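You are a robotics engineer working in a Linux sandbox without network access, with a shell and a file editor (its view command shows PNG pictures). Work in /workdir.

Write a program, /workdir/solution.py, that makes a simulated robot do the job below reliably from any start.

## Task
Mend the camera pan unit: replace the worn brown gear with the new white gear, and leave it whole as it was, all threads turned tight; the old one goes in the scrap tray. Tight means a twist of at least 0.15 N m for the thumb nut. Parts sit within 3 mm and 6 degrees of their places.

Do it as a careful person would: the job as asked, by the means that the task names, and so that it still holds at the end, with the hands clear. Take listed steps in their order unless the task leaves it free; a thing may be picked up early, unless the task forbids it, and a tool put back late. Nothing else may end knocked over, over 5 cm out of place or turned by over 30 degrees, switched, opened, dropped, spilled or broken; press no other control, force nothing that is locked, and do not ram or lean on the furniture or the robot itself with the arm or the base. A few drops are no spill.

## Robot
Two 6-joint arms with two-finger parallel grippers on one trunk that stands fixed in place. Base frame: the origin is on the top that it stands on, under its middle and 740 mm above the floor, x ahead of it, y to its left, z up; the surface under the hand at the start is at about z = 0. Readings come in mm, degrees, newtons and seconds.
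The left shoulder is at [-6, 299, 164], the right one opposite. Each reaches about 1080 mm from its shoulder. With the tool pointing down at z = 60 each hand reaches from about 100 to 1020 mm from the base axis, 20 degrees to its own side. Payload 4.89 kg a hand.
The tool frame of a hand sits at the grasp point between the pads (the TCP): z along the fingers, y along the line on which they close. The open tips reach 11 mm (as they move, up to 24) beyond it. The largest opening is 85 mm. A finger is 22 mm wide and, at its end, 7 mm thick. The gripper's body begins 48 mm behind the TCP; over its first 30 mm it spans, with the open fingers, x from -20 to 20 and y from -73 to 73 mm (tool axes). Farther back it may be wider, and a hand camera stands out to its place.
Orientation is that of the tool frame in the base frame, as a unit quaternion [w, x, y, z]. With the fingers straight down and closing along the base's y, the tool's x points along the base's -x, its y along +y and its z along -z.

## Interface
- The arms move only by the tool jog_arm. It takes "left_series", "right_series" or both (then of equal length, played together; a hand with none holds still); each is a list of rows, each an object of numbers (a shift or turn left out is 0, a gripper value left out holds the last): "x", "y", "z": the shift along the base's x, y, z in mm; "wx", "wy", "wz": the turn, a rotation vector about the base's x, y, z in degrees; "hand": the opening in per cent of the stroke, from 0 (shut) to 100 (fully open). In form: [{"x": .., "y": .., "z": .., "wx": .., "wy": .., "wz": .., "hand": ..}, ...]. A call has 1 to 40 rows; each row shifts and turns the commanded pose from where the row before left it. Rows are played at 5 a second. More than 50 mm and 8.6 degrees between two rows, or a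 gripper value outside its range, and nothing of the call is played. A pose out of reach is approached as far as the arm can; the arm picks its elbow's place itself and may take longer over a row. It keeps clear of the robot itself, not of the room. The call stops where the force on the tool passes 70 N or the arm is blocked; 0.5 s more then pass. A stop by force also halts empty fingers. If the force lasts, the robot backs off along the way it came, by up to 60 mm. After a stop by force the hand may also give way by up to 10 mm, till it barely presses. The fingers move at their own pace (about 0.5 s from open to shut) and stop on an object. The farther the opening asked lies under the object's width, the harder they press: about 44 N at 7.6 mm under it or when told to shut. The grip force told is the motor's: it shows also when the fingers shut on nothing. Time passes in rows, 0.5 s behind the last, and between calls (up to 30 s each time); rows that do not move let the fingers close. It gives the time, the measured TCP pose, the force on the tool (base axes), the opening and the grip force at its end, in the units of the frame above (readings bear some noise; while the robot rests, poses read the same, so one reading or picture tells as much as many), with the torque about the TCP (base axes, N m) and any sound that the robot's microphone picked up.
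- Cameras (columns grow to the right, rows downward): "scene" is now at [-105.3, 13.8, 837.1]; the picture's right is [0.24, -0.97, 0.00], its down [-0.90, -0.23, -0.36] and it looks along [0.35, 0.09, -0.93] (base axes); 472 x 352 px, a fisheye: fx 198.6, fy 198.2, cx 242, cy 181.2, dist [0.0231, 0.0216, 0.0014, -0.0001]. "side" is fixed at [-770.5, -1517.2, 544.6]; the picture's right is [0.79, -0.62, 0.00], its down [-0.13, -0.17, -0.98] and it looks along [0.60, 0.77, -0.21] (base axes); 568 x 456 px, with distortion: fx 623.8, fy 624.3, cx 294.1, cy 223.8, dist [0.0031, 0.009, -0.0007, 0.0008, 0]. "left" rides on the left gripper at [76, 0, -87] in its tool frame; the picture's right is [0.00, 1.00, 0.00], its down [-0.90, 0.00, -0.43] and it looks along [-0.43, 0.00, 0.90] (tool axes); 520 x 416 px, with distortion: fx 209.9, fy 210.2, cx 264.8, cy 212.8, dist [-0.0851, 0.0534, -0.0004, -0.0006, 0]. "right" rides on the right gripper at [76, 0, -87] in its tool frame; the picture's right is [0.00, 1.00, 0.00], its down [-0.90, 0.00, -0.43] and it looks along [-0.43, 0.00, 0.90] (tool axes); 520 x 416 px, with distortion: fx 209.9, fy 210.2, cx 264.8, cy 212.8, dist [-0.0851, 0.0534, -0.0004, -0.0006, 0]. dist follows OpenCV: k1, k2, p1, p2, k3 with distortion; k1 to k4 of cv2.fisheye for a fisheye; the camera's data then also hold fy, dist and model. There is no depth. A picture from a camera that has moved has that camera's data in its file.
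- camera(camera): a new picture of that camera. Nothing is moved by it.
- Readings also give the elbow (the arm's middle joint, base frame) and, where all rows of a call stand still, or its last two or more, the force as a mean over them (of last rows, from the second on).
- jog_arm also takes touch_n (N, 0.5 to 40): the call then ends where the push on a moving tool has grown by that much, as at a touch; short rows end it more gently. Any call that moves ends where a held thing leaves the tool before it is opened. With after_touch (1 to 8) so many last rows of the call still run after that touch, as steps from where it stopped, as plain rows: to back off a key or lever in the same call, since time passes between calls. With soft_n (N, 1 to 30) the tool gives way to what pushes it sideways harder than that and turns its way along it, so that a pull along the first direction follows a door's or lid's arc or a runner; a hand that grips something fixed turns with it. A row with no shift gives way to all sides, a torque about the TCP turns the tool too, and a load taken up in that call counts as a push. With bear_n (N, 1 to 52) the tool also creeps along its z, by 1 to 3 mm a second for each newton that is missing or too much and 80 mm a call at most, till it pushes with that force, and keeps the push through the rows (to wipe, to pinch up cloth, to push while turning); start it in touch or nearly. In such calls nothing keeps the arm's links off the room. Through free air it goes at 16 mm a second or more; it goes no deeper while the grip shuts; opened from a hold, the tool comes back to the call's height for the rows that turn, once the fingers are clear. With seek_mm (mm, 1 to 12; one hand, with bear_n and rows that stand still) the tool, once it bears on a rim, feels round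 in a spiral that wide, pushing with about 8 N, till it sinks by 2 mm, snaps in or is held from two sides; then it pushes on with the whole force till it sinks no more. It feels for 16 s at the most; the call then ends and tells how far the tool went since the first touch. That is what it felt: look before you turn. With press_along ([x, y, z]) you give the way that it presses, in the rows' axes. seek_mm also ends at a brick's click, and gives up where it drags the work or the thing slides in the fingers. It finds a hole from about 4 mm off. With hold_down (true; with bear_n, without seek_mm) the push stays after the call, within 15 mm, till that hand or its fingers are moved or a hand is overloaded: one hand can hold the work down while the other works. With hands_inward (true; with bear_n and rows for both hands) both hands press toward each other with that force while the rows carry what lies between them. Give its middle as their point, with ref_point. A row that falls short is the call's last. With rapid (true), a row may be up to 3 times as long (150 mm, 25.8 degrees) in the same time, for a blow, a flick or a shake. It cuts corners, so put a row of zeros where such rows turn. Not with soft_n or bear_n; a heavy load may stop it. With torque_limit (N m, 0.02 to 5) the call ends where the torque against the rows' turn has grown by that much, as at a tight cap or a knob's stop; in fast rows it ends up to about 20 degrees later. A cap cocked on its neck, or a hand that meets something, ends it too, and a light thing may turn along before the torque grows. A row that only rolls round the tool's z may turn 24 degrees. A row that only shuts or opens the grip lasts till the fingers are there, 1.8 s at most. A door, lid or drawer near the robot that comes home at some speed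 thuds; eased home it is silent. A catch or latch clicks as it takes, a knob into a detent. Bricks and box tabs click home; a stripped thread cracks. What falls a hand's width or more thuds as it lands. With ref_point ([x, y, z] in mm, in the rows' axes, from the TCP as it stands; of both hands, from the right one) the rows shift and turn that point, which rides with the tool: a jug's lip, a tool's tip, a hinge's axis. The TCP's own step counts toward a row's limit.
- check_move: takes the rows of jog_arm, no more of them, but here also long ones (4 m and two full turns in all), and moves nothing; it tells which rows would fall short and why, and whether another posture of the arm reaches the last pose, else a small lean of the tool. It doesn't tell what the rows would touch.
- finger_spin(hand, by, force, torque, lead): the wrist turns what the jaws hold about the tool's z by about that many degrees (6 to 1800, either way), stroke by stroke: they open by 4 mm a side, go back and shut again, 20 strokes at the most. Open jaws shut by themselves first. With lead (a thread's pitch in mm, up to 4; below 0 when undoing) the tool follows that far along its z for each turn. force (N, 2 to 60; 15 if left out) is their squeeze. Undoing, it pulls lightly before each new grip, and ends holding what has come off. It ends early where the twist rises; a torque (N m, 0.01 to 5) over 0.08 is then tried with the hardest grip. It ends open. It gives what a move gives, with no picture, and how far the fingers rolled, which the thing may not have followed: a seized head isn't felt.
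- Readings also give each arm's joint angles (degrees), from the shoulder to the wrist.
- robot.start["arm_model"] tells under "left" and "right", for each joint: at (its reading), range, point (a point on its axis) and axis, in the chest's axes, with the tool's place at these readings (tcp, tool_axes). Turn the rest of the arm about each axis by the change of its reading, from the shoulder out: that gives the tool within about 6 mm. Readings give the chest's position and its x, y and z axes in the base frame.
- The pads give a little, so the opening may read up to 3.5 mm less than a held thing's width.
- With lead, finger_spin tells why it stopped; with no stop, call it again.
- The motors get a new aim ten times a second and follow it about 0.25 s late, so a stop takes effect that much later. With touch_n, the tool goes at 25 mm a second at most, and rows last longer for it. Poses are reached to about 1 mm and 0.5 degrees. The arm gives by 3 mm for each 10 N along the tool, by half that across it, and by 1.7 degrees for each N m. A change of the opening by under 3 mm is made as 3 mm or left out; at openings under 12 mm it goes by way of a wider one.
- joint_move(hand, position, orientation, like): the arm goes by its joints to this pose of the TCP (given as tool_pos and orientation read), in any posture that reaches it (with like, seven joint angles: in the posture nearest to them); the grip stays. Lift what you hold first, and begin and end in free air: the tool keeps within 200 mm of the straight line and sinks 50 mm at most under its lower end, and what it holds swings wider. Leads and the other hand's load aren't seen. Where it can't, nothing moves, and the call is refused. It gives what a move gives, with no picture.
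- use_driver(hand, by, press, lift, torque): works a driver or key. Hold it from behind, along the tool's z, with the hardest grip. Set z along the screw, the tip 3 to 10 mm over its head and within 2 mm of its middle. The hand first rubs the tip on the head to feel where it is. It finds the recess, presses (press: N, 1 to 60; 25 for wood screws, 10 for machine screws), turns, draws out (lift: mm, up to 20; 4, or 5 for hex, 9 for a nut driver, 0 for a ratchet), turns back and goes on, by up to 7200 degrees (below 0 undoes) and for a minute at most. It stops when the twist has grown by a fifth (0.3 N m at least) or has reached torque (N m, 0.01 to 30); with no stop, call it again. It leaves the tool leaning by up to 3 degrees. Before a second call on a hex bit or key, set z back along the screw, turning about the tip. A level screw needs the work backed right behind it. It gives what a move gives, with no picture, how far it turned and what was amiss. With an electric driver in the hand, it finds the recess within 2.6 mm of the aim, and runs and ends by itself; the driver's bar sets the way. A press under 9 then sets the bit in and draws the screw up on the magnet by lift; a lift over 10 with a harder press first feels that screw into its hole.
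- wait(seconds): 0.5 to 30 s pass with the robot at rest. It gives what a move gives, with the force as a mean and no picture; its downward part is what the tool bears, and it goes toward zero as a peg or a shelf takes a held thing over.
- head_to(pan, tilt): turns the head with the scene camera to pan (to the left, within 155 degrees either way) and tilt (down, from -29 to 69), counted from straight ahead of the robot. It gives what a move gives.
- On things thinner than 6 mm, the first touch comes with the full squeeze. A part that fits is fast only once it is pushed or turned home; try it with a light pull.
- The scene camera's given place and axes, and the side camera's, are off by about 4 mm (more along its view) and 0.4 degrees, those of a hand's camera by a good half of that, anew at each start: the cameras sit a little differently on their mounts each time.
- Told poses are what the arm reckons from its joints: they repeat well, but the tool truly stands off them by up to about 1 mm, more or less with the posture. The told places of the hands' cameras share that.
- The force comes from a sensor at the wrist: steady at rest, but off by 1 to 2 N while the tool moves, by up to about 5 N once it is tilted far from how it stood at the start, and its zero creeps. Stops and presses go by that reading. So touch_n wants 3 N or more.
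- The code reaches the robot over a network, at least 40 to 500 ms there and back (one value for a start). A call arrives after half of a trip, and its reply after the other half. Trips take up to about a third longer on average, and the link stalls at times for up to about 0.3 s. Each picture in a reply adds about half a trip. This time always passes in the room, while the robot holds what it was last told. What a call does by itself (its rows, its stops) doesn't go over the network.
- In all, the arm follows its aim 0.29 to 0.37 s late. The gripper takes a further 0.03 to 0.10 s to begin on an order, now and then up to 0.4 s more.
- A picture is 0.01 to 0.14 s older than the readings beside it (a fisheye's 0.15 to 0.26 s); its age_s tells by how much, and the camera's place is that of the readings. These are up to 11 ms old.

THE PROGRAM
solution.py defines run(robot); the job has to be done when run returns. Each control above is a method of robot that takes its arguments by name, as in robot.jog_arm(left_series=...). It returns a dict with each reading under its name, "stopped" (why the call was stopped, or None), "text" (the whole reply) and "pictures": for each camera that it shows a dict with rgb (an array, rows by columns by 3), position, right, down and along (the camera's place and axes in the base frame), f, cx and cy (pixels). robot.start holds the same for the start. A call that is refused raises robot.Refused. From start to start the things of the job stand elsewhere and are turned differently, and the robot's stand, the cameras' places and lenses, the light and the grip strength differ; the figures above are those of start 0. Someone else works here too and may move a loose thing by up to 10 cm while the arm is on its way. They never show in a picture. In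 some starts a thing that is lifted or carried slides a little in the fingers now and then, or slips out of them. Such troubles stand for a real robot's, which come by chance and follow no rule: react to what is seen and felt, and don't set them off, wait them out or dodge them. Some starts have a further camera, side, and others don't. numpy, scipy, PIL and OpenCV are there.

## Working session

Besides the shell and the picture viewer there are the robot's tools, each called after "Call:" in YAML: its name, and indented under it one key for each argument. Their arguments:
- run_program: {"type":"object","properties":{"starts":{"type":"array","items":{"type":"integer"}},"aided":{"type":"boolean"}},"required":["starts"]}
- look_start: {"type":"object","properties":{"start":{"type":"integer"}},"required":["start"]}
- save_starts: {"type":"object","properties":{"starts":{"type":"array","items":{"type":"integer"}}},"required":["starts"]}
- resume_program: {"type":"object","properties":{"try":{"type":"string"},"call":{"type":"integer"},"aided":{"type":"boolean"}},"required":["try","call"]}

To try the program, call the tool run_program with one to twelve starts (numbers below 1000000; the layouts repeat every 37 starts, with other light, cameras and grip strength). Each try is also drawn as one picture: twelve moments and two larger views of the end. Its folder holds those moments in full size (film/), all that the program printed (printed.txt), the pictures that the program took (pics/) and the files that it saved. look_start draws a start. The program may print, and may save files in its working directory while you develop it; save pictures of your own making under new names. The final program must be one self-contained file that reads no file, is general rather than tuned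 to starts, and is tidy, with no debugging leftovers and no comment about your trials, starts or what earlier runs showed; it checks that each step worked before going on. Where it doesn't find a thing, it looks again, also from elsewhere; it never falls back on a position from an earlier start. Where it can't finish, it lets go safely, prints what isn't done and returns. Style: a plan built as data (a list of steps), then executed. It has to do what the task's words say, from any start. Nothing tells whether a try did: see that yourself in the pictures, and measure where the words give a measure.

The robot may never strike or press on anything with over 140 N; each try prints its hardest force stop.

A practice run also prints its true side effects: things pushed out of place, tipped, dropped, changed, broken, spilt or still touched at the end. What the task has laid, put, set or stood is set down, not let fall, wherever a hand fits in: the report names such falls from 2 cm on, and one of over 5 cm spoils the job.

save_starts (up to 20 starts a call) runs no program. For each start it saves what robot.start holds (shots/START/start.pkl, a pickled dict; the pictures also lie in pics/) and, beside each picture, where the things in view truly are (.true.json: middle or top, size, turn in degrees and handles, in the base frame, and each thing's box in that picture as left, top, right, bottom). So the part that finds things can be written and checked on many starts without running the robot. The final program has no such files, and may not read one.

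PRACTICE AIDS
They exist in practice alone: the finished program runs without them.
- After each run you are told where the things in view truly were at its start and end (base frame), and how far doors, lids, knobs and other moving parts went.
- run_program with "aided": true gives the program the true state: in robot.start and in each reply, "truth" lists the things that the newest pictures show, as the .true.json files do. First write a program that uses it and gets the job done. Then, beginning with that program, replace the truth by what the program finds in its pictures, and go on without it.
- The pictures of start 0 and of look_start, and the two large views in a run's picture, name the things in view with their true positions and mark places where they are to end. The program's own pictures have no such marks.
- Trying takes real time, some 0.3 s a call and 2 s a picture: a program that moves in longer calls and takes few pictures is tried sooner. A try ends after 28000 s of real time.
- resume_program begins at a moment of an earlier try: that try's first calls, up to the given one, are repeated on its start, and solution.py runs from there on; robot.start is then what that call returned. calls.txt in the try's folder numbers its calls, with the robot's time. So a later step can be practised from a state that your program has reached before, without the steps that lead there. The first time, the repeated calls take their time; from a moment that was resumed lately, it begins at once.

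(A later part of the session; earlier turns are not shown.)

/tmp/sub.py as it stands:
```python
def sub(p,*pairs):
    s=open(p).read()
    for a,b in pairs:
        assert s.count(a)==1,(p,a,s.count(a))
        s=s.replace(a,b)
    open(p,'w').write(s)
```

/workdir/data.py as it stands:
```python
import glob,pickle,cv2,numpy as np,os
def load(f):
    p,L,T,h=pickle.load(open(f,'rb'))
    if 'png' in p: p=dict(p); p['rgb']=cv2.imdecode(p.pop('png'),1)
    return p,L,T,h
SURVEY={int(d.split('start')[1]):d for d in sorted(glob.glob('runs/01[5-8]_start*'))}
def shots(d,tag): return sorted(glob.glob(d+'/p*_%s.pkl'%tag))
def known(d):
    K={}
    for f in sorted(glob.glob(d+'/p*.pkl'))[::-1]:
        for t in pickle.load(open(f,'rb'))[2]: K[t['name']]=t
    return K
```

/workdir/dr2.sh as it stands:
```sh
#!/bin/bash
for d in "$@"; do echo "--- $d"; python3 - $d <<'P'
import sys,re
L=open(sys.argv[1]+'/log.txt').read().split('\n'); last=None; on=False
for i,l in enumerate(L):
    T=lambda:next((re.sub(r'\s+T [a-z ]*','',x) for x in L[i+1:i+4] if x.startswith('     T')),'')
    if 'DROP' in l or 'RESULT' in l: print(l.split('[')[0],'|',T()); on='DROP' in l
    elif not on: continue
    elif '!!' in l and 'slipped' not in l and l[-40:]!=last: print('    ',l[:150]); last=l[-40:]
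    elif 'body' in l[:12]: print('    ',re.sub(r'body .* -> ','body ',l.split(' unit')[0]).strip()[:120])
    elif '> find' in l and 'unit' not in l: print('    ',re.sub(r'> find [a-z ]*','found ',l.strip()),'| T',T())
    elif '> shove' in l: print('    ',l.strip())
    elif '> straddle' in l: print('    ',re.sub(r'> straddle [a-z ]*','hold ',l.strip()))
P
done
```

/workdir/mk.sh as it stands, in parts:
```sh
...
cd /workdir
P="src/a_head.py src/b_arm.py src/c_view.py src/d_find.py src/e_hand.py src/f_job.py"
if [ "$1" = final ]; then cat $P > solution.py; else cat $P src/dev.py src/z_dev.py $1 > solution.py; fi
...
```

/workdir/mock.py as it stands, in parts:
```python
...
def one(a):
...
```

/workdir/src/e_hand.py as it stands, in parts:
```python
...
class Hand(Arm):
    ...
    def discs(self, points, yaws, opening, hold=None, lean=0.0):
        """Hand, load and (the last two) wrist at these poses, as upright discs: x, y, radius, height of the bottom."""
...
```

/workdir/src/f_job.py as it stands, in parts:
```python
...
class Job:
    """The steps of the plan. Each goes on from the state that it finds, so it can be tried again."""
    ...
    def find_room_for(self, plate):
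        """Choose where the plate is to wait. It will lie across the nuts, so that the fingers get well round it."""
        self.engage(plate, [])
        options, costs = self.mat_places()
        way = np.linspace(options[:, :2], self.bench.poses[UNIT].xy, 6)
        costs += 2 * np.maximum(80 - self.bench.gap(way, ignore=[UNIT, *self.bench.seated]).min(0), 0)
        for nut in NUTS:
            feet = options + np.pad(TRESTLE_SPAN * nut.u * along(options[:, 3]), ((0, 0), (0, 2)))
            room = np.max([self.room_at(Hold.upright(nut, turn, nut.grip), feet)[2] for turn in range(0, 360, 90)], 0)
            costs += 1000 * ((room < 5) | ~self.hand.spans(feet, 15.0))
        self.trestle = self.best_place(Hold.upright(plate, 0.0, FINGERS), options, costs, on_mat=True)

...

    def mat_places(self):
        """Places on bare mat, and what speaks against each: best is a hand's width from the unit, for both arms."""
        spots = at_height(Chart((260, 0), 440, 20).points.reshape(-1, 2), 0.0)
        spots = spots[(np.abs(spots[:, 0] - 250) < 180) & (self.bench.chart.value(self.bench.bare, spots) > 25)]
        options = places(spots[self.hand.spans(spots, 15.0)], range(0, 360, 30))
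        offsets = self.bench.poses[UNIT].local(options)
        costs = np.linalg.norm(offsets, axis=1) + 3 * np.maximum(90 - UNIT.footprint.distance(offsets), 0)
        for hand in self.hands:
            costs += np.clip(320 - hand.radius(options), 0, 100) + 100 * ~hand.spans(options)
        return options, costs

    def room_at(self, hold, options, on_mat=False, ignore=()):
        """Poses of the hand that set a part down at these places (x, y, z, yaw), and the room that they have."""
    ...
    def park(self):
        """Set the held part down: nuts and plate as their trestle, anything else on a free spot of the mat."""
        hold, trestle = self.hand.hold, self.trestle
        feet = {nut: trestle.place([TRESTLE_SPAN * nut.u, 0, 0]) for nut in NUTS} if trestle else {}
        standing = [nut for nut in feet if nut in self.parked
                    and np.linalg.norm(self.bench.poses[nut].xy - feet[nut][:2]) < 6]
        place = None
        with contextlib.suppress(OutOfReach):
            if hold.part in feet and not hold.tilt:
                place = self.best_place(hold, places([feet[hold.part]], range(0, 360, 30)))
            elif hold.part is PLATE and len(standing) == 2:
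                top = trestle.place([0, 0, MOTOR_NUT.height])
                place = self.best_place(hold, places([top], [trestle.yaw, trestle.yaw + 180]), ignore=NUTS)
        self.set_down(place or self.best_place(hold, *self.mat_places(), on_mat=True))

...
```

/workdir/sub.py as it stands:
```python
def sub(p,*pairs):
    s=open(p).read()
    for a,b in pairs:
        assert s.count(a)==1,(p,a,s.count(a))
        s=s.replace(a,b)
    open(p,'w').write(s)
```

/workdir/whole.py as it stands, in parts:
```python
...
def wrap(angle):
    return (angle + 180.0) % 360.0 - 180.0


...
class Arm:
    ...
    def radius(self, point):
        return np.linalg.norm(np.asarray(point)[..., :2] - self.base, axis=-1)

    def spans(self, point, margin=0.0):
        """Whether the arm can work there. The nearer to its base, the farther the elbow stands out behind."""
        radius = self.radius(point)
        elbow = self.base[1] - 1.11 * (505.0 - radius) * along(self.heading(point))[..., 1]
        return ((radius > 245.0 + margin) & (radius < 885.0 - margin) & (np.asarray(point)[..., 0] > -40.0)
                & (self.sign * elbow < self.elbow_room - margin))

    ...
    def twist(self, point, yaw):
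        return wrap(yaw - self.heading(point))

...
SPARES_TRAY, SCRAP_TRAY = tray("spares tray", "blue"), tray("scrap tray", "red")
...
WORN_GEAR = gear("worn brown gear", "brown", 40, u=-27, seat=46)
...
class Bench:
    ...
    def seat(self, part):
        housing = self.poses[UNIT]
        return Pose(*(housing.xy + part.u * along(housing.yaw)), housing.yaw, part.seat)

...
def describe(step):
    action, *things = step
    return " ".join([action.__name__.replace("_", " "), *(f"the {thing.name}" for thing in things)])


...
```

```bash
cd /workdir && cat > t59.py <<'E'
import mock,whole,sys,traceback
from mock import *
att=whole.attempt
def attempt(job,action,*things):
    try: action(job,*things); return True
    except Trouble as e:
        if not hasattr(job,'told'):
            job.told=1
            print(describe((action,*things)),[ (f.name,f.lineno) for f in traceback.extract_tb(e.__traceback__)][1:],file=sys.stderr)
            print({t.name[:14]:(round(p.x),round(p.y),round(wrap(p.yaw))) for t,p in job.bench.poses.items()},job.bench.middle,[(h.elbow_room,h.spans(job.bench.poses[SCRAP_TRAY].xy),h.spans(job.bench.seat(WORN_GEAR).xy)) for h in job.hands],file=sys.stderr)
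        if isinstance(e,OutOfReach): job.balks.update((job.hand,t) for t in things)
        return False
mock.attempt=attempt
print(one((int(sys.argv[1]),'')))
E
python3 t59.py 27 & python3 t59.py 35; wait; mkdir -p /tmp/o && cp old/final_040.py /tmp/o/whole.py && cp mock.py ov.py data.py /tmp/o/ && PYTHONPATH=/tmp/o python3 /tmp/o/mock.py 27 35 26 | cut -c1-170
```

```text
27 -llllllll  425s cal6 plate z18 d200 cam 92 {'room': (np.float64(6.5), [110.0, -61.0, 175.0], 'take off the study camera')}
      FAILED scrap the worn brown gear

35 -llllllllllllllrrlll-  541s cal7 plate z18 d183 cam 103 cal5 {'room': (np.float64(-2.2), [79.0, -101.0, 185.0], 'take off the thumb nut at the motor end')}
scrap the worn brown gear [('scrap', 1253), ('best_place', 1404), ('choose', 912)]
{'robot': (0, 0, 0), 'pan unit': (164, -52, -138), 'leaflet': (305, -25, -96), 'spares tray': (135, 265, 120), 'scrap tray': (280, -350, 80), 'new white gear': (135, 265, 120), 'wall': (595, 0, 0), 'study camera': (220, -180, -90), 'thumb nut at t': (193, 93, -150), 'bearing plate': (220, 140, -120), 'spacer': (260, 100, -30), 'brass output g': (240, -120, -60), 'blue gear': (320, 260, -90)} -65.0 [(np.float64(565.0), np.True_, np.True_), (np.float64(695.0), np.False_, np.True_)]
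put on the thumb nut at the motor end [('put_on', 1264), ('fit', 1447), ('choose', 912)]
{'robot': (0, 0, 0), 'pan unit': (152, -128, -20), 'leaflet': (365, -245, -92), 'spares tray': (310, 200, 100), 'scrap tray': (260, -390, 100), 'wall': (635, 0, 0), 'study camera': (220, 0, -60), 'thumb nut at t': (347, 7, -120), 'worn brown gea': (260, -390, -30)} -115.0 [(np.float64(515.0), np.True_, np.True_), (np.float64(745.0), np.False_, np.True_)]
Traceback (most recent call last):
  File "/tmp/o/mock.py", line 2, in <module>
    import sys,whole
  File "/tmp/o/whole.py", line 12, in <module>
    import cv2
ModuleNotFoundError: No module named 'cv2'
```

```bash
cd /workdir && python3 /tmp/o/mock.py 27 35 26 | cut -c1-170; cat > t60.py <<'E'
import mock,whole,sys
from mock import *
bp=Job.best_place
def best_place(self,hold,options,costs=0.0,**k):
    if hold.part is WORN_GEAR:
        points,yaws,room=self.room_at(hold,options,**k); h=self.hand
        print(hold,len(room),'room>0',(room>0).sum(),'spans',h.spans(points).sum(),'twist',(np.abs(h.twist(points,yaws))<168).sum(),h.radius(points).min(),file=sys.stderr)
        d=h.discs(points,yaws,hold.opening,hold)
        for t in list(self.bench.poses)+list(self.bench.seated): print(t.name,self.bench.room(d,set(self.bench.poses)-{t}|self.bench.seated-{t}).max().round(),end='; ',file=sys.stderr)
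        sys.exit()
    return bp(self,hold,options,costs,**k)
Job.best_place=best_place
one((27,''))
E
python3 t60.py
```

```text
27 -llllllllrrlllllllll-  543s cal6 plate z17 d132 cam 59 cal7 {'room': ((1.5), [100.0, 40.0, 24.0], 'take off the blue gear')}
      scrap the worn brown gear: the left hand has no room or reach
35 -llllllllllllllrrlll-  542s cal7 plate z18 d237 cam 59 cal5 {'room': ((-2.2), [79.0, -101.0, 185.0], 'take off the thumb nut at the motor end')}
      put on the thumb nut at the motor end: the left hand has no room or reach
26 -rrrrrrrrrlrrrrrrrrr-  526s cal6 plate z18 d206 cam 70 cal7 {'room': ((6.5), [163.0, -10.0, 172.0], 'take off the study camera')}
      put on the new white gear: the right hand has no room or reachHold(part=Part(name='worn brown gear', blocks=[(Disc(diameter=40, u=0.0, v=0.0, band=0.0), 5), (Disc(diameter=12, u=0.0, v=0.0, band=0.0), 22)], pattern=[('brown', 5, Disc(diameter=37, u=0.0, v=0.0, band=0.0), 1.0), ('brown', 5, Disc(diameter=45, u=0.0, v=0.0, band=6), -1.0), ('mat blue red', 5, Disc(diameter=45, u=0.0, v=0.0, band=6), 0.5)], period=0, outline=array([[ 20.50,   0.00,   5.00,   1.00,   0.00],
       [ 19.80,   5.31,   5.00,   0.97,   0.26],
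       [ 17.75,  10.25,   5.00,   0.87,   0.50],
       [ 14.50,  14.50,   5.00,   0.71,   0.71],
       [ 10.25,  17.75,   5.00,   0.50,   0.87],
       [  5.31,  19.80,   5.00,   0.26,   0.97],
       [  0.00,  20.50,   5.00,   0.00,   1.00],
       [ -5.31,  19.80,   5.00,  -0.26,   0.97],
       [-10.25,  17.75,   5.00,  -0.50,   0.87],
       [-14.50,  14.50,   5.00,  -0.71,   0.71],
       [-17.75,  10.25,   5.00,  -0.87,   0.50],
       [-19.80,   5.31,   5.00,  -0.97,   0.26],
       [-20.50,   0.00,   5.00,  -1.00,   0.00],
       [-19.80,  -5.31,   5.00,  -0.97,  -0.26],
       [-17.75, -10.25,   5.00,  -0.87,  -0.50],
       [-14.50, -14.50,   5.00,  -0.71,  -0.71],
       [-10.25, -17.75,   5.00,  -0.50,  -0.87],
       [ -5.31, -19.80,   5.00,  -0.26,  -0.97],
       [ -0.00, -20.50,   5.00,  -0.00,  -1.00],
       [  5.31, -19.80,   5.00,   0.26,  -0.97],
       [ 10.25, -17.75,   5.00,   0.50,  -0.87],
       [ 14.50, -14.50,   5.00,   0.71,  -0.71],
       [ 17.75, -10.25,   5.00,   0.87,  -0.50],
       [ 19.80,  -5.31,   5.00,   0.97,  -0.26]]), u=-27, pin=83, rest=46, seat=46, grip=31.5, width=12, opening=30, turns=(0, 20, -20, 40, -40, 180, 160, -160, 140, -140), body=[array([[ 19.83,   2.61,   0.00],
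       [ 18.48,   7.65,   0.00],
       [ 15.87,  12.18,   0.00],
       [ 12.18,  15.87,   0.00],
       [  7.65,  18.48,   0.00],
       [  2.61,  19.83,   0.00],
       [ -2.61,  19.83,   0.00],
       [ -7.65,  18.48,   0.00],
       [-12.18,  15.87,   0.00],
       [-15.87,  12.18,   0.00],
       [-18.48,   7.65,   0.00],
       [-19.83,   2.61,   0.00],
       [-19.83,  -2.61,   0.00],
       [-18.48,  -7.65,   0.00],
       [-15.87, -12.18,   0.00],
       [-12.18, -15.87,   0.00],
       [ -7.65, -18.48,   0.00],
       [ -2.61, -19.83,   0.00],
       [  2.61, -19.83,   0.00],
       [  7.65, -18.48,   0.00],
       [ 12.18, -15.87,   0.00],
       [ 15.87, -12.18,   0.00],
       [ 18.48,  -7.65,   0.00],
       [ 19.83,  -2.61,   0.00],
       [ 19.83,   2.61,   5.00],
       [ 18.48,   7.65,   5.00],
       [ 15.87,  12.18,   5.00],
       [ 12.18,  15.87,   5.00],
       [  7.65,  18.48,   5.00],
       [  2.61,  19.83,   5.00],
       [ -2.61,  19.83,   5.00],
       [ -7.65,  18.48,   5.00],
       [-12.18,  15.87,   5.00],
       [-15.87,  12.18,   5.00],
       [-18.48,   7.65,   5.00],
       [-19.83,   2.61,   5.00],
       [-19.83,  -2.61,   5.00],
       [-18.48,  -7.65,   5.00],
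       [-15.87, -12.18,   5.00],
       [-12.18, -15.87,   5.00],
       [ -7.65, -18.48,   5.00],
       [ -2.61, -19.83,   5.00],
       [  2.61, -19.83,   5.00],
       [  7.65, -18.48,   5.00],
       [ 12.18, -15.87,   5.00],
       [ 15.87, -12.18,   5.00],
       [ 18.48,  -7.65,   5.00],
       [ 19.83,  -2.61,   5.00]]), array([[ 5.95,  0.78,  0.00],
       [ 5.54,  2.30,  0.00],
       [ 4.76,  3.65,  0.00],
       [ 3.65,  4.76,  0.00],
       [ 2.30,  5.54,  0.00],
       [ 0.78,  5.95,  0.00],
       [-0.78,  5.95,  0.00],
       [-2.30,  5.54,  0.00],
       [-3.65,  4.76,  0.00],
       [-4.76,  3.65,  0.00],
       [-5.54,  2.30,  0.00],
       [-5.95,  0.78,  0.00],
       [-5.95, -0.78,  0.00],
       [-5.54, -2.30,  0.00],
       [-4.76, -3.65,  0.00],
       [-3.65, -4.76,  0.00],
       [-2.30, -5.54,  0.00],
       [-0.78, -5.95,  0.00],
       [ 0.78, -5.95,  0.00],
       [ 2.30, -5.54,  0.00],
       [ 3.65, -4.76,  0.00],
       [ 4.76, -3.65,  0.00],
       [ 5.54, -2.30,  0.00],
       [ 5.95, -0.78,  0.00],
       [ 5.95,  0.78, 22.00],
       [ 5.54,  2.30, 22.00],
       [ 4.76,  3.65, 22.00],
       [ 3.65,  4.76, 22.00],
       [ 2.30,  5.54, 22.00],
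       [ 0.78,  5.95, 22.00],
       [-0.78,  5.95, 22.00],
       [-2.30,  5.54, 22.00],
       [-3.65,  4.76, 22.00],
       [-4.76,  3.65, 22.00],
       [-5.54,  2.30, 22.00],
       [-5.95,  0.78, 22.00],
       [-5.95, -0.78, 22.00],
       [-5.54, -2.30, 22.00],
       [-4.76, -3.65, 22.00],
       [-3.65, -4.76, 22.00],
       [-2.30, -5.54, 22.00],
       [-0.78, -5.95, 22.00],
       [ 0.78, -5.95, 22.00],
       [ 2.30, -5.54, 22.00],
       [ 3.65, -4.76, 22.00],
       [ 4.76, -3.65, 22.00],
       [ 5.54, -2.30, 22.00],
       [ 5.95, -0.78, 22.00]])], lies=[(0, 0, 0), (180, 180, 0), (40, 150, 0)], trim='', fit='loose'), turn=0, depth=31.5, width=12, opening=30, tilt=0.0, spin=0.0, shift=0.0, proper=True) 300 room>0 0 spans 300 twist 275 751.7779207940417
robot 142.0; pan unit 186.0; leaflet 0.0; spares tray 440.0; scrap tray 30.0; new white gear 492.0; wall 217.0; study camera 149.0; thumb nut at the output end 389.0; thumb nut at the motor end 321.0; bearing plate 296.0; spacer 306.0; brass output gear 176.0; blue gear 435.0; 
```

```bash
cd /workdir && python3 - <<'E'
from sub import sub
sub('src/f_job.py',
("""    def mat_places(self):
        \"\"\"Places on bare mat, and what speaks against each: best is a hand's width from the unit, for both arms.\"\"\"
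""","""    def mat_places(self, part):
        \"\"\"Places on bare mat, and what speaks against each.

        Best is a hand's width from the unit and within reach of both arms; the more so if this hand has
        failed to get the part to its goal, so that the other can take over.
        \"\"\"
"""),
("""            costs += np.clip(320 - hand.radius(options), 0, 100) + 100 * ~hand.spans(options)
""","""            costs += np.clip(320 - hand.radius(options), 0, 100)
            costs += (100 + 400 * self.balks[self.hand, part]) * ~hand.spans(options, 10.0)
"""),
("""        options, costs = self.mat_places()
        way =""","""        options, costs = self.mat_places(plate)
        way ="""),
("""            options, costs = self.mat_places()
""","""            options, costs = self.mat_places(part)
"""),
("*self.mat_places(), on_mat","*self.mat_places(hold.part), on_mat"))
for f in ('src/x_tumble2.py','src/x_tumble.py'): sub(f,("mat_places()","mat_places(part)"))
E
./mk.sh src/x_tumble2.py; python3 mock.py 27 35 26 13 | cut -c1-170
```

```text
1765 solution.py
27 -llllllllrrlllllllll-  559s cal6 plate z18 d200 cam 92 cal7 {'room': ((1.5), [100.0, 40.0, 24.0], 'scrap the worn brown gear')}
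      scrap the worn brown gear: the left hand has no room or reach
35 -llllllllllllllrrlll-  541s cal7 plate z18 d183 cam 103 cal5 {'room': ((-2.2), [79.0, -101.0, 185.0], 'take off the thumb nut at the motor end')}
      put on the thumb nut at the motor end: the left hand has no room or reach
26 -rrrrrrrrrlrrrrrrrrr-  524s cal6 plate z18 d201 cam 98 cal7 {'room': ((7.5), [163.0, -10.0, 172.0], 'take off the study camera')}
      put on the new white gear: the right hand has no room or reach
13 -lllllllllrlllllllll-  514s cal7 plate z18 d314 cam 96 cal7 {'room': ((6.5), [200.0, -64.0, 175.0], 'take off the study camera')}
```

Call:
run_program:
  starts: [0,6,11,14,18,22,25,28]
  aided: true

```text
start 0: the program ran to its end; ended at 827 s after 271 calls; force stops 0; side effects: none; picture: runs/045_start0/film.png
truly, at the start (base frame, mm): pan unit housing middle [167.0, -79.0, 48.0], turned -59.0 degrees; white gear middle [189.0, 235.0, 15.0], turned -129.0 degrees; blue gear middle [168.0, -81.0, 65.0], turned -59.0 degrees; brass output gear middle [184.0, -108.0, 87.0], turned -59.0 degrees; bearing plate middle [167.0, -79.0, 81.0], turned -59.0 degrees; thumb nut middle [128.0, -12.0, 92.0], turned -59.0 degrees; study camera middle [179.0, -111.0, 123.0], turned -59.0 degrees; worn brown gear middle [153.0, -56.0, 57.0], turned -59.0 degrees; pan scrap top [349.0, -318.0, 4.0], turned -90.0 degrees; pan unit leaflet middle [482.0, -2.0, 133.0], turned -93.0 degrees; scrap tray middle [349.0, -318.0, 9.0], turned -90.0 degrees
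truly, at the end (base frame, mm): pan unit housing middle [166.0, -80.0, 48.0], turned -59.0 degrees; white gear middle [189.0, 235.0, 15.0], turned -129.0 degrees; blue gear middle [167.0, -82.0, 65.0], turned -59.0 degrees; brass output gear middle [183.0, -109.0, 87.0], turned -59.0 degrees; orange spacer middle [152.0, -57.0, 72.0], turned -59.0 degrees; bearing plate middle [121.0, 119.0, 21.0], turned -30.0 degrees; thumb nut middle [167.0, 93.0, 9.0], turned 120.0 degrees; study camera middle [254.0, 17.0, 22.0], turned -60.0 degrees; worn brown gear middle [152.0, -57.0, 57.0], turned -59.0 degrees; pan scrap top [349.0, -318.0, 4.0], turned -90.0 degrees
again the bearing plate: the right hand has no room or reach

start 6: the program ran to its end; ended at 1601 s after 603 calls; force stops 0; side effects: none; picture: runs/045_start6/film.png
truly, at the start (base frame, mm): pan unit housing middle [216.0, 53.0, 48.0], turned -130.0 degrees; white gear middle [172.0, 253.0, 15.0], turned -104.0 degrees; blue gear middle [215.0, 51.0, 65.0], turned -130.0 degrees; brass output gear middle [195.0, 28.0, 87.0], turned -130.0 degrees; bearing plate middle [216.0, 53.0, 81.0], turned -130.0 degrees; thumb nut middle [266.0, 112.0, 92.0], turned -130.0 degrees; thumb nut middle [166.0, -7.0, 92.0], turned -130.0 degrees; study camera middle [190.0, 31.0, 123.0], turned -130.0 degrees; worn brown gear middle [233.0, 73.0, 57.0], turned -130.0 degrees; pan scrap top [162.0, -242.0, 4.0], turned -101.0 degrees; pan unit leaflet middle [463.0, -84.0, 133.0], turned -95.0 degrees
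truly, at the end (base frame, mm): pan unit housing middle [216.0, 52.0, 48.0], turned -130.0 degrees; white gear middle [170.0, 256.0, 15.0], turned -104.0 degrees; blue gear middle [215.0, 51.0, 65.0], turned -130.0 degrees; brass output gear middle [194.0, 27.0, 87.0], turned -134.0 degrees; orange spacer middle [233.0, 73.0, 72.0], turned -130.0 degrees; bearing plate middle [210.0, 159.0, 20.0], turned -158.0 degrees; thumb nut middle [320.0, 186.0, 9.0], turned -59.0 degrees; thumb nut middle [320.0, 295.0, 9.0], turned -57.0 degrees; study camera middle [257.0, -94.0, 22.0], turned -150.0 degrees; worn brown gear middle [233.0, 73.0, 57.0], turned -130.0 degrees; pan scrap top [162.0, -242.0, 4.0], turned -101.0 degrees; spares tray middle [169.0, 259.0, 9.0], turned -104.0 degrees
again the bearing plate: the fingers did not close on the bearing plate
again the bearing plate: the fingers did not close on the bearing plate
again the bearing plate: the bearing plate is not to be found
again the bearing plate: the bearing plate is not to be found
again the bearing plate: the bearing plate is not to be found
again the bearing plate: the bearing plate is not to be found
again the bearing plate: the bearing plate is not to be found
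FAILED again the bearing plate

start 11: the program ran to its end; ended at 1097 s after 423 calls; force stops 0; side effects: none; picture: runs/045_start11/film.png
truly, at the start (base frame, mm): pan unit housing middle [243.0, 72.0, 48.0], turned -109.0 degrees; white gear middle [287.0, 286.0, 15.0], turned -68.0 degrees; blue gear middle [242.0, 70.0, 65.0], turned -109.0 degrees; brass output gear middle [232.0, 41.0, 87.0], turned -109.0 degrees; bearing plate middle [243.0, 72.0, 81.0], turned -109.0 degrees; thumb nut middle [268.0, 146.0, 92.0], turned -109.0 degrees; thumb nut middle [217.0, -2.0, 92.0], turned -109.0 degrees; study camera middle [226.0, 43.0, 123.0], turned -109.0 degrees; worn brown gear middle [251.0, 98.0, 57.0], turned -109.0 degrees; pan scrap top [253.0, -167.0, 4.0], turned -166.0 degrees; pan unit leaflet middle [474.0, -73.0, 133.0], turned -86.0 degrees; spares tray middle [287.0, 286.0, 9.0], turned -68.0 degrees; scrap tray middle [253.0, -167.0, 9.0], turned -166.0 degrees
truly, at the end (base frame, mm): pan unit housing middle [242.0, 72.0, 48.0], turned -109.0 degrees; white gear middle [287.0, 286.0, 15.0], turned -68.0 degrees; blue gear middle [241.0, 70.0, 65.0], turned -109.0 degrees; brass output gear middle [231.0, 41.0, 87.0], turned -109.0 degrees; bearing plate middle [120.0, -80.0, 3.0], turned -90.0 degrees; thumb nut middle [46.0, 220.0, 9.0], turned -60.0 degrees; thumb nut middle [155.0, 220.0, 9.0], turned -59.0 degrees; study camera middle [125.0, 99.0, 22.0], turned 89.0 degrees; pan scrap top [253.0, -168.0, 4.0], turned -165.0 degrees
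again the bearing plate: the bearing plate will not stand on its foot
again the bearing plate: the fingers did not close on the bearing plate
again the bearing plate: the right hand has no room or reach

start 14: the program ran to its end; ended at 1028 s after 331 calls; force stops 0; side effects: none; picture: runs/045_start14/film.png
truly, at the start (base frame, mm): pan unit housing middle [161.0, -58.0, 48.0], turned -33.0 degrees; white gear middle [173.0, 223.0, 15.0], turned -60.0 degrees; blue gear middle [162.0, -59.0, 65.0], turned -33.0 degrees; brass output gear middle [188.0, -76.0, 87.0], turned -33.0 degrees; bearing plate middle [161.0, -58.0, 81.0], turned -33.0 degrees; thumb nut middle [226.0, -100.0, 92.0], turned -33.0 degrees; study camera middle [185.0, -81.0, 123.0], turned -33.0 degrees; worn brown gear middle [138.0, -43.0, 57.0], turned -33.0 degrees; pan scrap top [217.0, -249.0, 4.0], turned -20.0 degrees; pan unit leaflet middle [473.0, -203.0, 133.0], turned -95.0 degrees
truly, at the end (base frame, mm): pan unit housing middle [161.0, -57.0, 48.0], turned -33.0 degrees; white gear middle [173.0, 223.0, 15.0], turned -60.0 degrees; blue gear middle [163.0, -58.0, 65.0], turned -33.0 degrees; brass output gear middle [189.0, -75.0, 87.0], turned -35.0 degrees; orange spacer middle [138.0, -43.0, 72.0], turned -33.0 degrees; bearing plate middle [340.0, 141.0, 23.0], turned -90.0 degrees; thumb nut middle [340.0, 194.0, 9.0], turned 61.0 degrees; study camera middle [261.0, 35.0, 22.0], turned 32.0 degrees; worn brown gear middle [138.0, -43.0, 57.0], turned -33.0 degrees; pan scrap top [217.0, -249.0, 4.0], turned -20.0 degrees
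again the bearing plate: the fingers did not close on the bearing plate
again the bearing plate: the left hand has no room or reach
again the bearing plate: the right hand has no room or reach
again the bearing plate: the left hand has no room or reach

start 18: the program ran to its end; ended at 1184 s after 490 calls; force stops 0; side effects: none; picture: runs/045_start18/film.png
truly, at the start (base frame, mm): pan unit housing middle [175.0, -37.0, 48.0], turned -114.0 degrees; white gear middle [192.0, 221.0, 15.0], turned -54.0 degrees; blue gear middle [175.0, -39.0, 65.0], turned -114.0 degrees; brass output gear middle [162.0, -67.0, 87.0], turned -114.0 degrees; bearing plate middle [175.0, -37.0, 81.0], turned -114.0 degrees; thumb nut middle [207.0, 34.0, 92.0], turned -114.0 degrees; thumb nut middle [143.0, -108.0, 92.0], turned -114.0 degrees; study camera middle [156.0, -65.0, 123.0], turned -114.0 degrees; worn brown gear middle [186.0, -12.0, 57.0], turned -114.0 degrees; pan scrap top [250.0, -335.0, 4.0], turned -69.0 degrees; pan unit leaflet middle [475.0, -91.0, 133.0], turned -84.0 degrees; scrap tray middle [250.0, -335.0, 9.0], turned -69.0 degrees
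truly, at the end (base frame, mm): pan unit housing middle [174.0, -36.0, 48.0], turned -114.0 degrees; white gear middle [192.0, 221.0, 15.0], turned -54.0 degrees; blue gear middle [174.0, -38.0, 65.0], turned -114.0 degrees; brass output gear middle [161.0, -66.0, 87.0], turned -114.0 degrees; bearing plate middle [207.0, -132.0, 20.0], turned -134.0 degrees; thumb nut middle [193.0, -228.0, 9.0], turned 3.0 degrees; thumb nut middle [288.0, -172.0, 9.0], turned 0.0 degrees; study camera middle [297.0, -81.0, 22.0], turned -65.0 degrees; worn brown gear middle [185.0, -12.0, 57.0], turned -114.0 degrees; pan scrap top [250.0, -335.0, 4.0], turned -69.0 degrees; scrap tray middle [250.0, -335.0, 9.0], turned -69.0 degrees; plate rest middle [45.0, -190.0, 9.0], turned -90.0 degrees
again the bearing plate: the bearing plate is not to be found
again the bearing plate: the bearing plate is not to be found
again the bearing plate: the bearing plate is not to be found
again the bearing plate: the bearing plate is not to be found
again the bearing plate: the bearing plate is not to be found
again the bearing plate: the bearing plate is not to be found
again the bearing plate: the bearing plate is not to be found
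FAILED again the bearing plate

start 22: the program ran to its end; ended at 853 s after 267 calls; force stops 0; side effects: none; picture: runs/045_start22/film.png
truly, at the start (base frame, mm): pan unit housing middle [243.0, -62.0, 48.0], turned -138.0 degrees; white gear middle [119.0, 226.0, 15.0], turned -127.0 degrees; blue gear middle [242.0, -63.0, 65.0], turned -138.0 degrees; brass output gear middle [219.0, -84.0, 87.0], turned -138.0 degrees; bearing plate middle [243.0, -62.0, 81.0], turned -138.0 degrees; thumb nut middle [301.0, -10.0, 92.0], turned -138.0 degrees; thumb nut middle [185.0, -114.0, 92.0], turned -138.0 degrees; study camera middle [215.0, -79.0, 123.0], turned -138.0 degrees; worn brown gear middle [263.0, -44.0, 57.0], turned -138.0 degrees; pan scrap top [251.0, -252.0, 4.0], turned -92.0 degrees; pan unit leaflet middle [504.0, 72.0, 133.0], turned -95.0 degrees; scrap tray middle [251.0, -252.0, 9.0], turned -92.0 degrees
truly, at the end (base frame, mm): pan unit housing middle [238.0, -69.0, 48.0], turned -137.0 degrees; white gear middle [119.0, 226.0, 15.0], turned -127.0 degrees; blue gear middle [237.0, -70.0, 65.0], turned -138.0 degrees; brass output gear middle [213.0, -92.0, 87.0], turned -140.0 degrees; bearing plate middle [302.0, 120.0, 21.0], turned 120.0 degrees; thumb nut middle [328.0, 74.0, 9.0], turned -25.0 degrees; thumb nut middle [274.0, 168.0, 9.0], turned -56.0 degrees; study camera middle [172.0, 67.0, 22.0], turned -89.0 degrees; worn brown gear middle [257.0, -51.0, 57.0], turned -137.0 degrees; pan scrap top [251.0, -252.0, 4.0], turned -92.0 degrees
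again the bearing plate: the fingers did not close on the bearing plate

start 25: the program ran to its end; ended at 636 s after 177 calls; force stops 0; side effects: none; picture: runs/045_start25/film.png
truly, at the start (base frame, mm): pan unit housing middle [248.0, -112.0, 48.0], turned -38.0 degrees; white gear middle [228.0, 160.0, 15.0], turned -110.0 degrees; blue gear middle [249.0, -113.0, 65.0], turned -38.0 degrees; brass output gear middle [274.0, -132.0, 87.0], turned -38.0 degrees; bearing plate middle [248.0, -112.0, 81.0], turned -38.0 degrees; thumb nut middle [186.0, -64.0, 92.0], turned -38.0 degrees; thumb nut middle [310.0, -159.0, 92.0], turned -38.0 degrees; study camera middle [270.0, -137.0, 123.0], turned -38.0 degrees; worn brown gear middle [226.0, -95.0, 57.0], turned -38.0 degrees; pan scrap top [249.0, -440.0, 4.0], turned -118.0 degrees; pan unit leaflet middle [473.0, -222.0, 133.0], turned -89.0 degrees; scrap tray middle [249.0, -440.0, 9.0], turned -118.0 degrees
truly, at the end (base frame, mm): pan unit housing middle [248.0, -111.0, 48.0], turned -38.0 degrees; white gear middle [228.0, 160.0, 15.0], turned -110.0 degrees; blue gear middle [249.0, -113.0, 65.0], turned -38.0 degrees; brass output gear middle [274.0, -132.0, 87.0], turned -38.0 degrees; bearing plate middle [140.0, -200.0, 21.0], turned -60.0 degrees; thumb nut middle [113.0, -152.0, 9.0], turned 2.0 degrees; thumb nut middle [168.0, -248.0, 9.0], turned 0.0 degrees; study camera middle [297.0, 26.0, 22.0], turned -150.0 degrees; worn brown gear middle [226.0, -95.0, 57.0], turned -38.0 degrees; pan scrap top [249.0, -440.0, 4.0], turned -118.0 degrees

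start 28: the program ran to its end; ended at 1049 s after 423 calls; force stops 0; side effects: none; picture: runs/045_start28/film.png
truly, at the start (base frame, mm): pan unit housing middle [185.0, 87.0, 48.0], turned -98.0 degrees; white gear middle [358.0, 254.0, 15.0], turned -94.0 degrees; blue gear middle [185.0, 85.0, 65.0], turned -98.0 degrees; brass output gear middle [180.0, 54.0, 87.0], turned -98.0 degrees; bearing plate middle [185.0, 87.0, 81.0], turned -98.0 degrees; thumb nut middle [197.0, 164.0, 92.0], turned -98.0 degrees; thumb nut middle [174.0, 10.0, 92.0], turned -98.0 degrees; study camera middle [174.0, 55.0, 123.0], turned -98.0 degrees; worn brown gear middle [189.0, 114.0, 57.0], turned -98.0 degrees; pan scrap top [207.0, -273.0, 4.0], turned -91.0 degrees; pan unit leaflet middle [505.0, -131.0, 133.0], turned -92.0 degrees; spares tray middle [358.0, 254.0, 9.0], turned -94.0 degrees
truly, at the end (base frame, mm): pan unit housing middle [184.0, 88.0, 48.0], turned -98.0 degrees; white gear middle [358.0, 254.0, 15.0], turned -94.0 degrees; blue gear middle [183.0, 86.0, 65.0], turned -98.0 degrees; brass output gear middle [179.0, 54.0, 87.0], turned -99.0 degrees; orange spacer middle [187.0, 114.0, 72.0], turned -98.0 degrees; bearing plate middle [177.0, -100.0, 19.0], turned -150.0 degrees; thumb nut middle [207.0, -107.0, 9.0], turned 2.0 degrees; thumb nut middle [226.0, -72.0, 10.0], turned 37.0 degrees; study camera middle [316.0, 94.0, 22.0], turned -30.0 degrees; worn brown gear middle [187.0, 114.0, 57.0], turned -98.0 degrees; pan scrap top [207.0, -273.0, 4.0], turned -91.0 degrees
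drop the bearing plate: the fingers met something on their way down to the bearing plate
drop the bearing plate: the fingers met something on their way down to the bearing plate
drop the bearing plate: the fingers met something on their way down to the bearing plate
again the bearing plate: the fingers did not close on the bearing plate
again the bearing plate: the left hand has no room or reach
again the bearing plate: the right hand has no room or reach
again the bearing plate: the left hand has no room or reach
```

```bash
cd /workdir && wc -l src/*.py && cat mk.sh && ./dr2.sh runs/045_* 2>/dev/null | head -120
```

```text
    57 src/a_head.py
   138 src/b_arm.py
   206 src/c_view.py
   411 src/d_find.py
    55 src/dev.py
   375 src/e_hand.py
   375 src/f_job.py
    26 src/x_base.py
    43 src/x_drop.py
    43 src/x_drop2.py
    38 src/x_end.py
    53 src/x_lift.py
    79 src/x_plate.py
     9 src/x_probe.py
    19 src/x_reach.py
    26 src/x_spin.py
    55 src/x_survey.py
    47 src/x_tumble.py
    66 src/x_tumble2.py
    82 src/z_dev.py
  2203 total
#!/bin/bash
cd /workdir
P="src/a_head.py src/b_arm.py src/c_view.py src/d_find.py src/e_hand.py src/f_job.py"
if [ "$1" = final ]; then cat $P > solution.py; else cat $P src/dev.py src/z_dev.py $1 > solution.py; fi
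cat $P > whole.py
python3 -c "import ast;ast.parse(open('solution.py').read())" && wc -l solution.py
--- runs/045_start0
  DROP bearing plate  | [135.0, 66.0, 3.0] -36.0 0 [0.0, 6.0]
     body (133.82 66.10 yaw 144.07 z 0.0) [133.8, 66.1, 3.0]
     found (134.32 66.00 yaw -36.17 z 0.0) | T [135.0, 66.0, 3.0] -36.0 0 [0.0, 6.0]
       !! straddle bearing plate OutOfReach('the right hand has no room or reach')
     body (134.00 66.55 yaw 144.18 z 0.0) [134.0, 66.6, 3.0]
     found (133.73 66.65 yaw -36.13 z 0.0) | T [135.0, 66.0, 3.0] -36.0 0 [0.0, 6.0]
     hold (0.0, 22.0, 0.0, False, -35.0)
     found (259.89 140.34 yaw 59.51 z 0.0) | T [261.0, 141.0, 3.0] 60.0 0 [0.0, 6.0]
     hold (0.0, 22.0, 0.0, True, 0.0)
  RESULT bearing plate  | [122.0, 119.0, 21.0] -30.0 0 [18.0, 24.0]
  DROP bearing plate  | [140.0, 61.0, 3.0] -43.0 0 [0.0, 6.0]
     body (139.70 60.97 yaw 137.41 z 0.0) [139.7, 61.0, 3.0]
     found (139.39 61.68 yaw -42.90 z 0.0) | T [140.0, 61.0, 3.0] -43.0 0 [0.0, 6.0]
     hold (0.0, 22.0, 0.0, False, -75.0)
     found (280.27 159.84 yaw 59.52 z 0.0) | T [281.0, 161.0, 3.0] 60.0 0 [0.0, 6.0]
     hold (0.0, 22.0, 0.0, True, 0.0)
  RESULT bearing plate  | [121.0, 119.0, 21.0] -30.0 0 [18.0, 24.0]
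--- runs/045_start11
  DROP bearing plate  | [149.0, 152.0, 25.0] -64.0 15 [0.0, 51.0]
     body (149.75 147.91 yaw 115.76 z 0.0) [149.7, 147.9, 3.0]
     found (149.75 147.91 yaw 115.76 z 0.0 tilt 1 spin 0) | T [149.0, 152.0, 25.0] -64.0 15 [0.0, 51.0]
     hold (0.0, 25.5, 0.0, False, 35.0)
     body (419.29 340.80 yaw 90.12 z 0.0) [419.3, 340.8, 3.0]
     found (420.27 341.71 yaw -89.58 z 0.0) | T [420.0, 342.0, 3.0] -90.0 0 [0.0, 6.0]
     hold (180.0, 22.0, 0.0, False, 35.0)
     found (420.96 340.86 yaw -90.10 z 0.0) | T [421.0, 341.0, 3.0] -90.0 0 [0.0, 6.0]
     hold (180.0, 22.0, 0.0, False, 35.0)
     found (420.50 340.59 yaw -90.25 z 0.0) | T [420.0, 341.0, 3.0] -90.0 0 [0.0, 6.0]
     hold (180.0, 22.0, 0.0, False, 35.0)
     found (420.71 340.62 yaw -89.35 z 0.0) | T [420.0, 341.0, 3.0] -90.0 0 [0.0, 6.0]
     hold (180.0, 22.0, 0.0, False, 35.0)
       !! take bearing plate Trouble('the bearing plate will not stand on its foot')
     found (420.72 340.69 yaw -90.44 z 0.0) | T [420.0, 341.0, 3.0] -91.0 0 [0.0, 6.0]
     hold (180.0, 22.0, 0.0, False, 35.0)
     found (420.46 340.76 yaw -89.73 z 0.0) | T [420.0, 341.0, 3.0] -90.0 0 [0.0, 6.0]
     hold (180.0, 22.0, 0.0, False, 35.0)
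       !! take bearing plate Trouble('the fingers did not close on the bearing plate')
     body (480.55 344.68 yaw 98.93 z 0.0) [480.6, 344.7, 3.0]
     found (481.38 345.21 yaw -80.98 z 0.0) | T [481.0, 345.0, 3.0] -81.0 0 [0.0, 6.0]
       !! straddle bearing plate OutOfReach('the right hand has no room or reach')
     body (481.04 345.20 yaw 98.86 z 0.0) [481.0, 345.2, 3.0]
     found (481.43 346.06 yaw -81.18 z 0.0) | T [481.0, 345.0, 3.0] -81.0 0 [0.0, 6.0]
     hold (180.0, 22.0, 0.0, True, 0.0)
  RESULT bearing plate  | [121.0, -80.0, 3.0] -90.0 0 [0.0, 6.0]
  DROP bearing plate  | [167.0, -36.0, 36.0] -97.0 20 [0.0, 71.0]
     body (166.71 -34.49 yaw -96.44 z 32.6 tilt 18 spin 0) [166.6, -35.4, 35.4]
     found (166.71 -34.49 yaw -96.44 z 32.6 tilt 18 spin 0) | T [167.0, -36.0, 36.0] -97.0 20 [0.0, 71.0]
     hold (180.0, 25.5, 18.392280001025778, True, 0.0)
     body (420.59 360.81 yaw 90.08 z 0.0) [420.6, 360.8, 3.0]
     found (420.83 361.54 yaw -89.71 z 0.0) | T [421.0, 361.0, 3.0] -90.0 0 [0.0, 6.0]
     hold (180.0, 22.0, 0.0, True, 0.0)
  RESULT bearing plate  | [120.0, -80.0, 3.0] -90.0 0 [0.0, 6.0]
--- runs/045_start14
  DROP bearing plate  | [200.0, 7.0, 3.0] -40.0 0 [0.0, 6.0]
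     hold (0.0, 10.0, 0.0, True, 0.0)
       !! take bearing plate Trouble('the fingers did not close on the bearing plate')
     body (201.07 7.97 yaw 141.21 z 0.0) [201.1, 8.0, 3.0]
     found (200.15 7.62 yaw -39.25 z 0.0) | T [200.0, 7.0, 3.0] -40.0 0 [0.0, 6.0]
       !! straddle bearing plate OutOfReach('the left hand has no room or reach')
     body (199.72 6.92 yaw 140.78 z 0.0) [199.7, 6.9, 3.0]
     found (199.20 7.10 yaw -39.55 z 0.0) | T [200.0, 7.0, 3.0] -40.0 0 [0.0, 6.0]
       !! straddle bearing plate OutOfReach('the right hand has no room or reach')
     body (200.47 6.70 yaw 140.98 z 0.0) [200.5, 6.7, 3.0]
     found (200.69 6.48 yaw -39.24 z 0.0) | T [200.0, 7.0, 3.0] -40.0 0 [0.0, 6.0]
       !! straddle bearing plate OutOfReach('the left hand has no room or reach')
     > shove bearing plate (116.67 76.17 yaw -39.24 z 0.0)
     body (119.60 72.31 yaw 141.27 z 0.0) [119.6, 72.3, 3.0]
     found (119.19 72.43 yaw -39.05 z 0.0) | T [120.0, 72.0, 3.0] -39.0 0 [0.0, 6.0]
     hold (180.0, 22.0, 0.0, True, 0.0)
  RESULT bearing plate  | [340.0, 138.0, 21.0] -90.0 0 [18.0, 24.0]
  DROP bearing plate  | [364.0, 120.0, 3.0] -33.0 180 [0.0, 6.0]
     body (363.62 120.45 yaw 147.27 z 0.0) [363.6, 120.4, 3.0]
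     found (363.63 120.26 yaw -32.65 z 0.0) | T [364.0, 120.0, 3.0] -33.0 180 [0.0, 6.0]
     hold (180.0, 22.0, 0.0, False, 35.0)
     found (341.10 279.69 yaw -29.99 z 0.0) | T [341.0, 280.0, 3.0] -30.0 180 [0.0, 6.0]
     hold (0.0, 22.0, 0.0, True, 0.0)
  RESULT bearing plate  | [340.0, 141.0, 23.0] -90.0 177 [17.0, 29.0]
--- runs/045_start18
  DROP bearing plate  | [207.0, -132.0, 20.0] -134.0 90 [0.0, 40.0]
       !! find bearing plate OutOfReach('the bearing plate is not to be found')
--- runs/045_start22
  DROP bearing plate  | [293.0, 66.0, 34.0] -104.0 20 [0.0, 68.0]
     body (290.33 67.42 yaw 73.33 z 0.0) [290.3, 67.4, 3.0]
     found (290.33 67.42 yaw 73.33 z 0.0 tilt 1 spin 0) | T [293.0, 66.0, 34.0] -104.0 20 [0.0, 68.0]
     hold (180.0, 25.5, 0.0, False, 35.0)
     body (420.91 -279.75 yaw 60.55 z 0.0) [420.9, -279.8, 3.0]
     found (421.16 -279.34 yaw -119.50 z 0.0) | T [421.0, -280.0, 3.0] -120.0 0 [0.0, 6.0]
     hold (180.0, 22.0, 0.0, True, 0.0)
  RESULT bearing plate  | [302.0, 120.0, 21.0] -60.0 0 [18.0, 24.0]
  DROP bearing plate  | [226.0, 45.0, 3.0] -141.0 180 [0.0, 6.0]
     hold (180.0, 10.0, 0.0, True, 0.0)
       !! take bearing plate Trouble('the fingers did not close on the bearing plate')
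     body (224.70 44.05 yaw 39.51 z 0.0) [224.7, 44.0, 3.0]
     found (224.51 44.13 yaw -140.82 z 0.0) | T [226.0, 45.0, 3.0] -141.0 180 [0.0, 6.0]
     hold (180.0, 22.0, 0.0, False, 75.0)
     found (400.31 -280.81 yaw 89.64 z 0.0) | T [401.0, -281.0, 3.0] 90.0 180 [0.0, 6.0]
     hold (180.0, 22.0, 0.0, True, 0.0)
  RESULT bearing plate  | [302.0, 120.0, 21.0] 120.0 180 [18.0, 24.0]
--- runs/045_start25
  DROP bearing plate  | [247.0, -112.0, 81.0] -38.0 0 [78.0, 84.0]
     hold (0.0, 10.0, 0.0, True, 0.0)
  RESULT bearing plate  | [140.0, -200.0, 21.0] -60.0 0 [18.0, 24.0]
  DROP bearing plate  | [248.0, -111.0, 81.0] -38.0 0 [78.0, 84.0]
     hold (0.0, 10.0, 0.0, True, 0.0)
  RESULT bearing plate  | [140.0, -200.0, 21.0] -60.0 0 [18.0, 24.0]
--- runs/045_start28
  DROP bearing plate  | [185.0, -54.0, 3.0] -150.0 0 [0.0, 6.0]
     body (185.43 -53.66 yaw 29.79 z 0.0) [185.4, -53.7, 3.0]
     found (186.01 -53.44 yaw -150.23 z 0.0) | T [185.0, -54.0, 3.0] -150.0 0 [0.0, 6.0]
     hold (0.0, 22.0, 0.0, False, 35.0)
     found (299.76 -81.30 yaw -89.66 z 0.0) | T [300.0, -81.0, 3.0] -90.0 0 [0.0, 6.0]
     hold (0.0, 22.0, 0.0, True, 0.0)
  RESULT bearing plate  | [175.0, -96.0, 16.0] -145.0 14 [0.0, 32.0]
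  DROP bearing plate  | [266.0, 71.0, 3.0] -92.0 0 [0.0, 6.0]
     hold (0.0, 10.0, 0.0, True, 0.0)
       !! take bearing plate Trouble('the fingers did not close on the bearing plate')
     body (265.85 71.13 yaw 88.00 z 0.0) [265.9, 71.1, 3.0]
     found (266.08 70.64 yaw -92.01 z 0.0) | T [266.0, 71.0, 3.0] -92.0 0 [0.0, 6.0]
       !! straddle bearing plate OutOfReach('the left hand has no room or reach')
```

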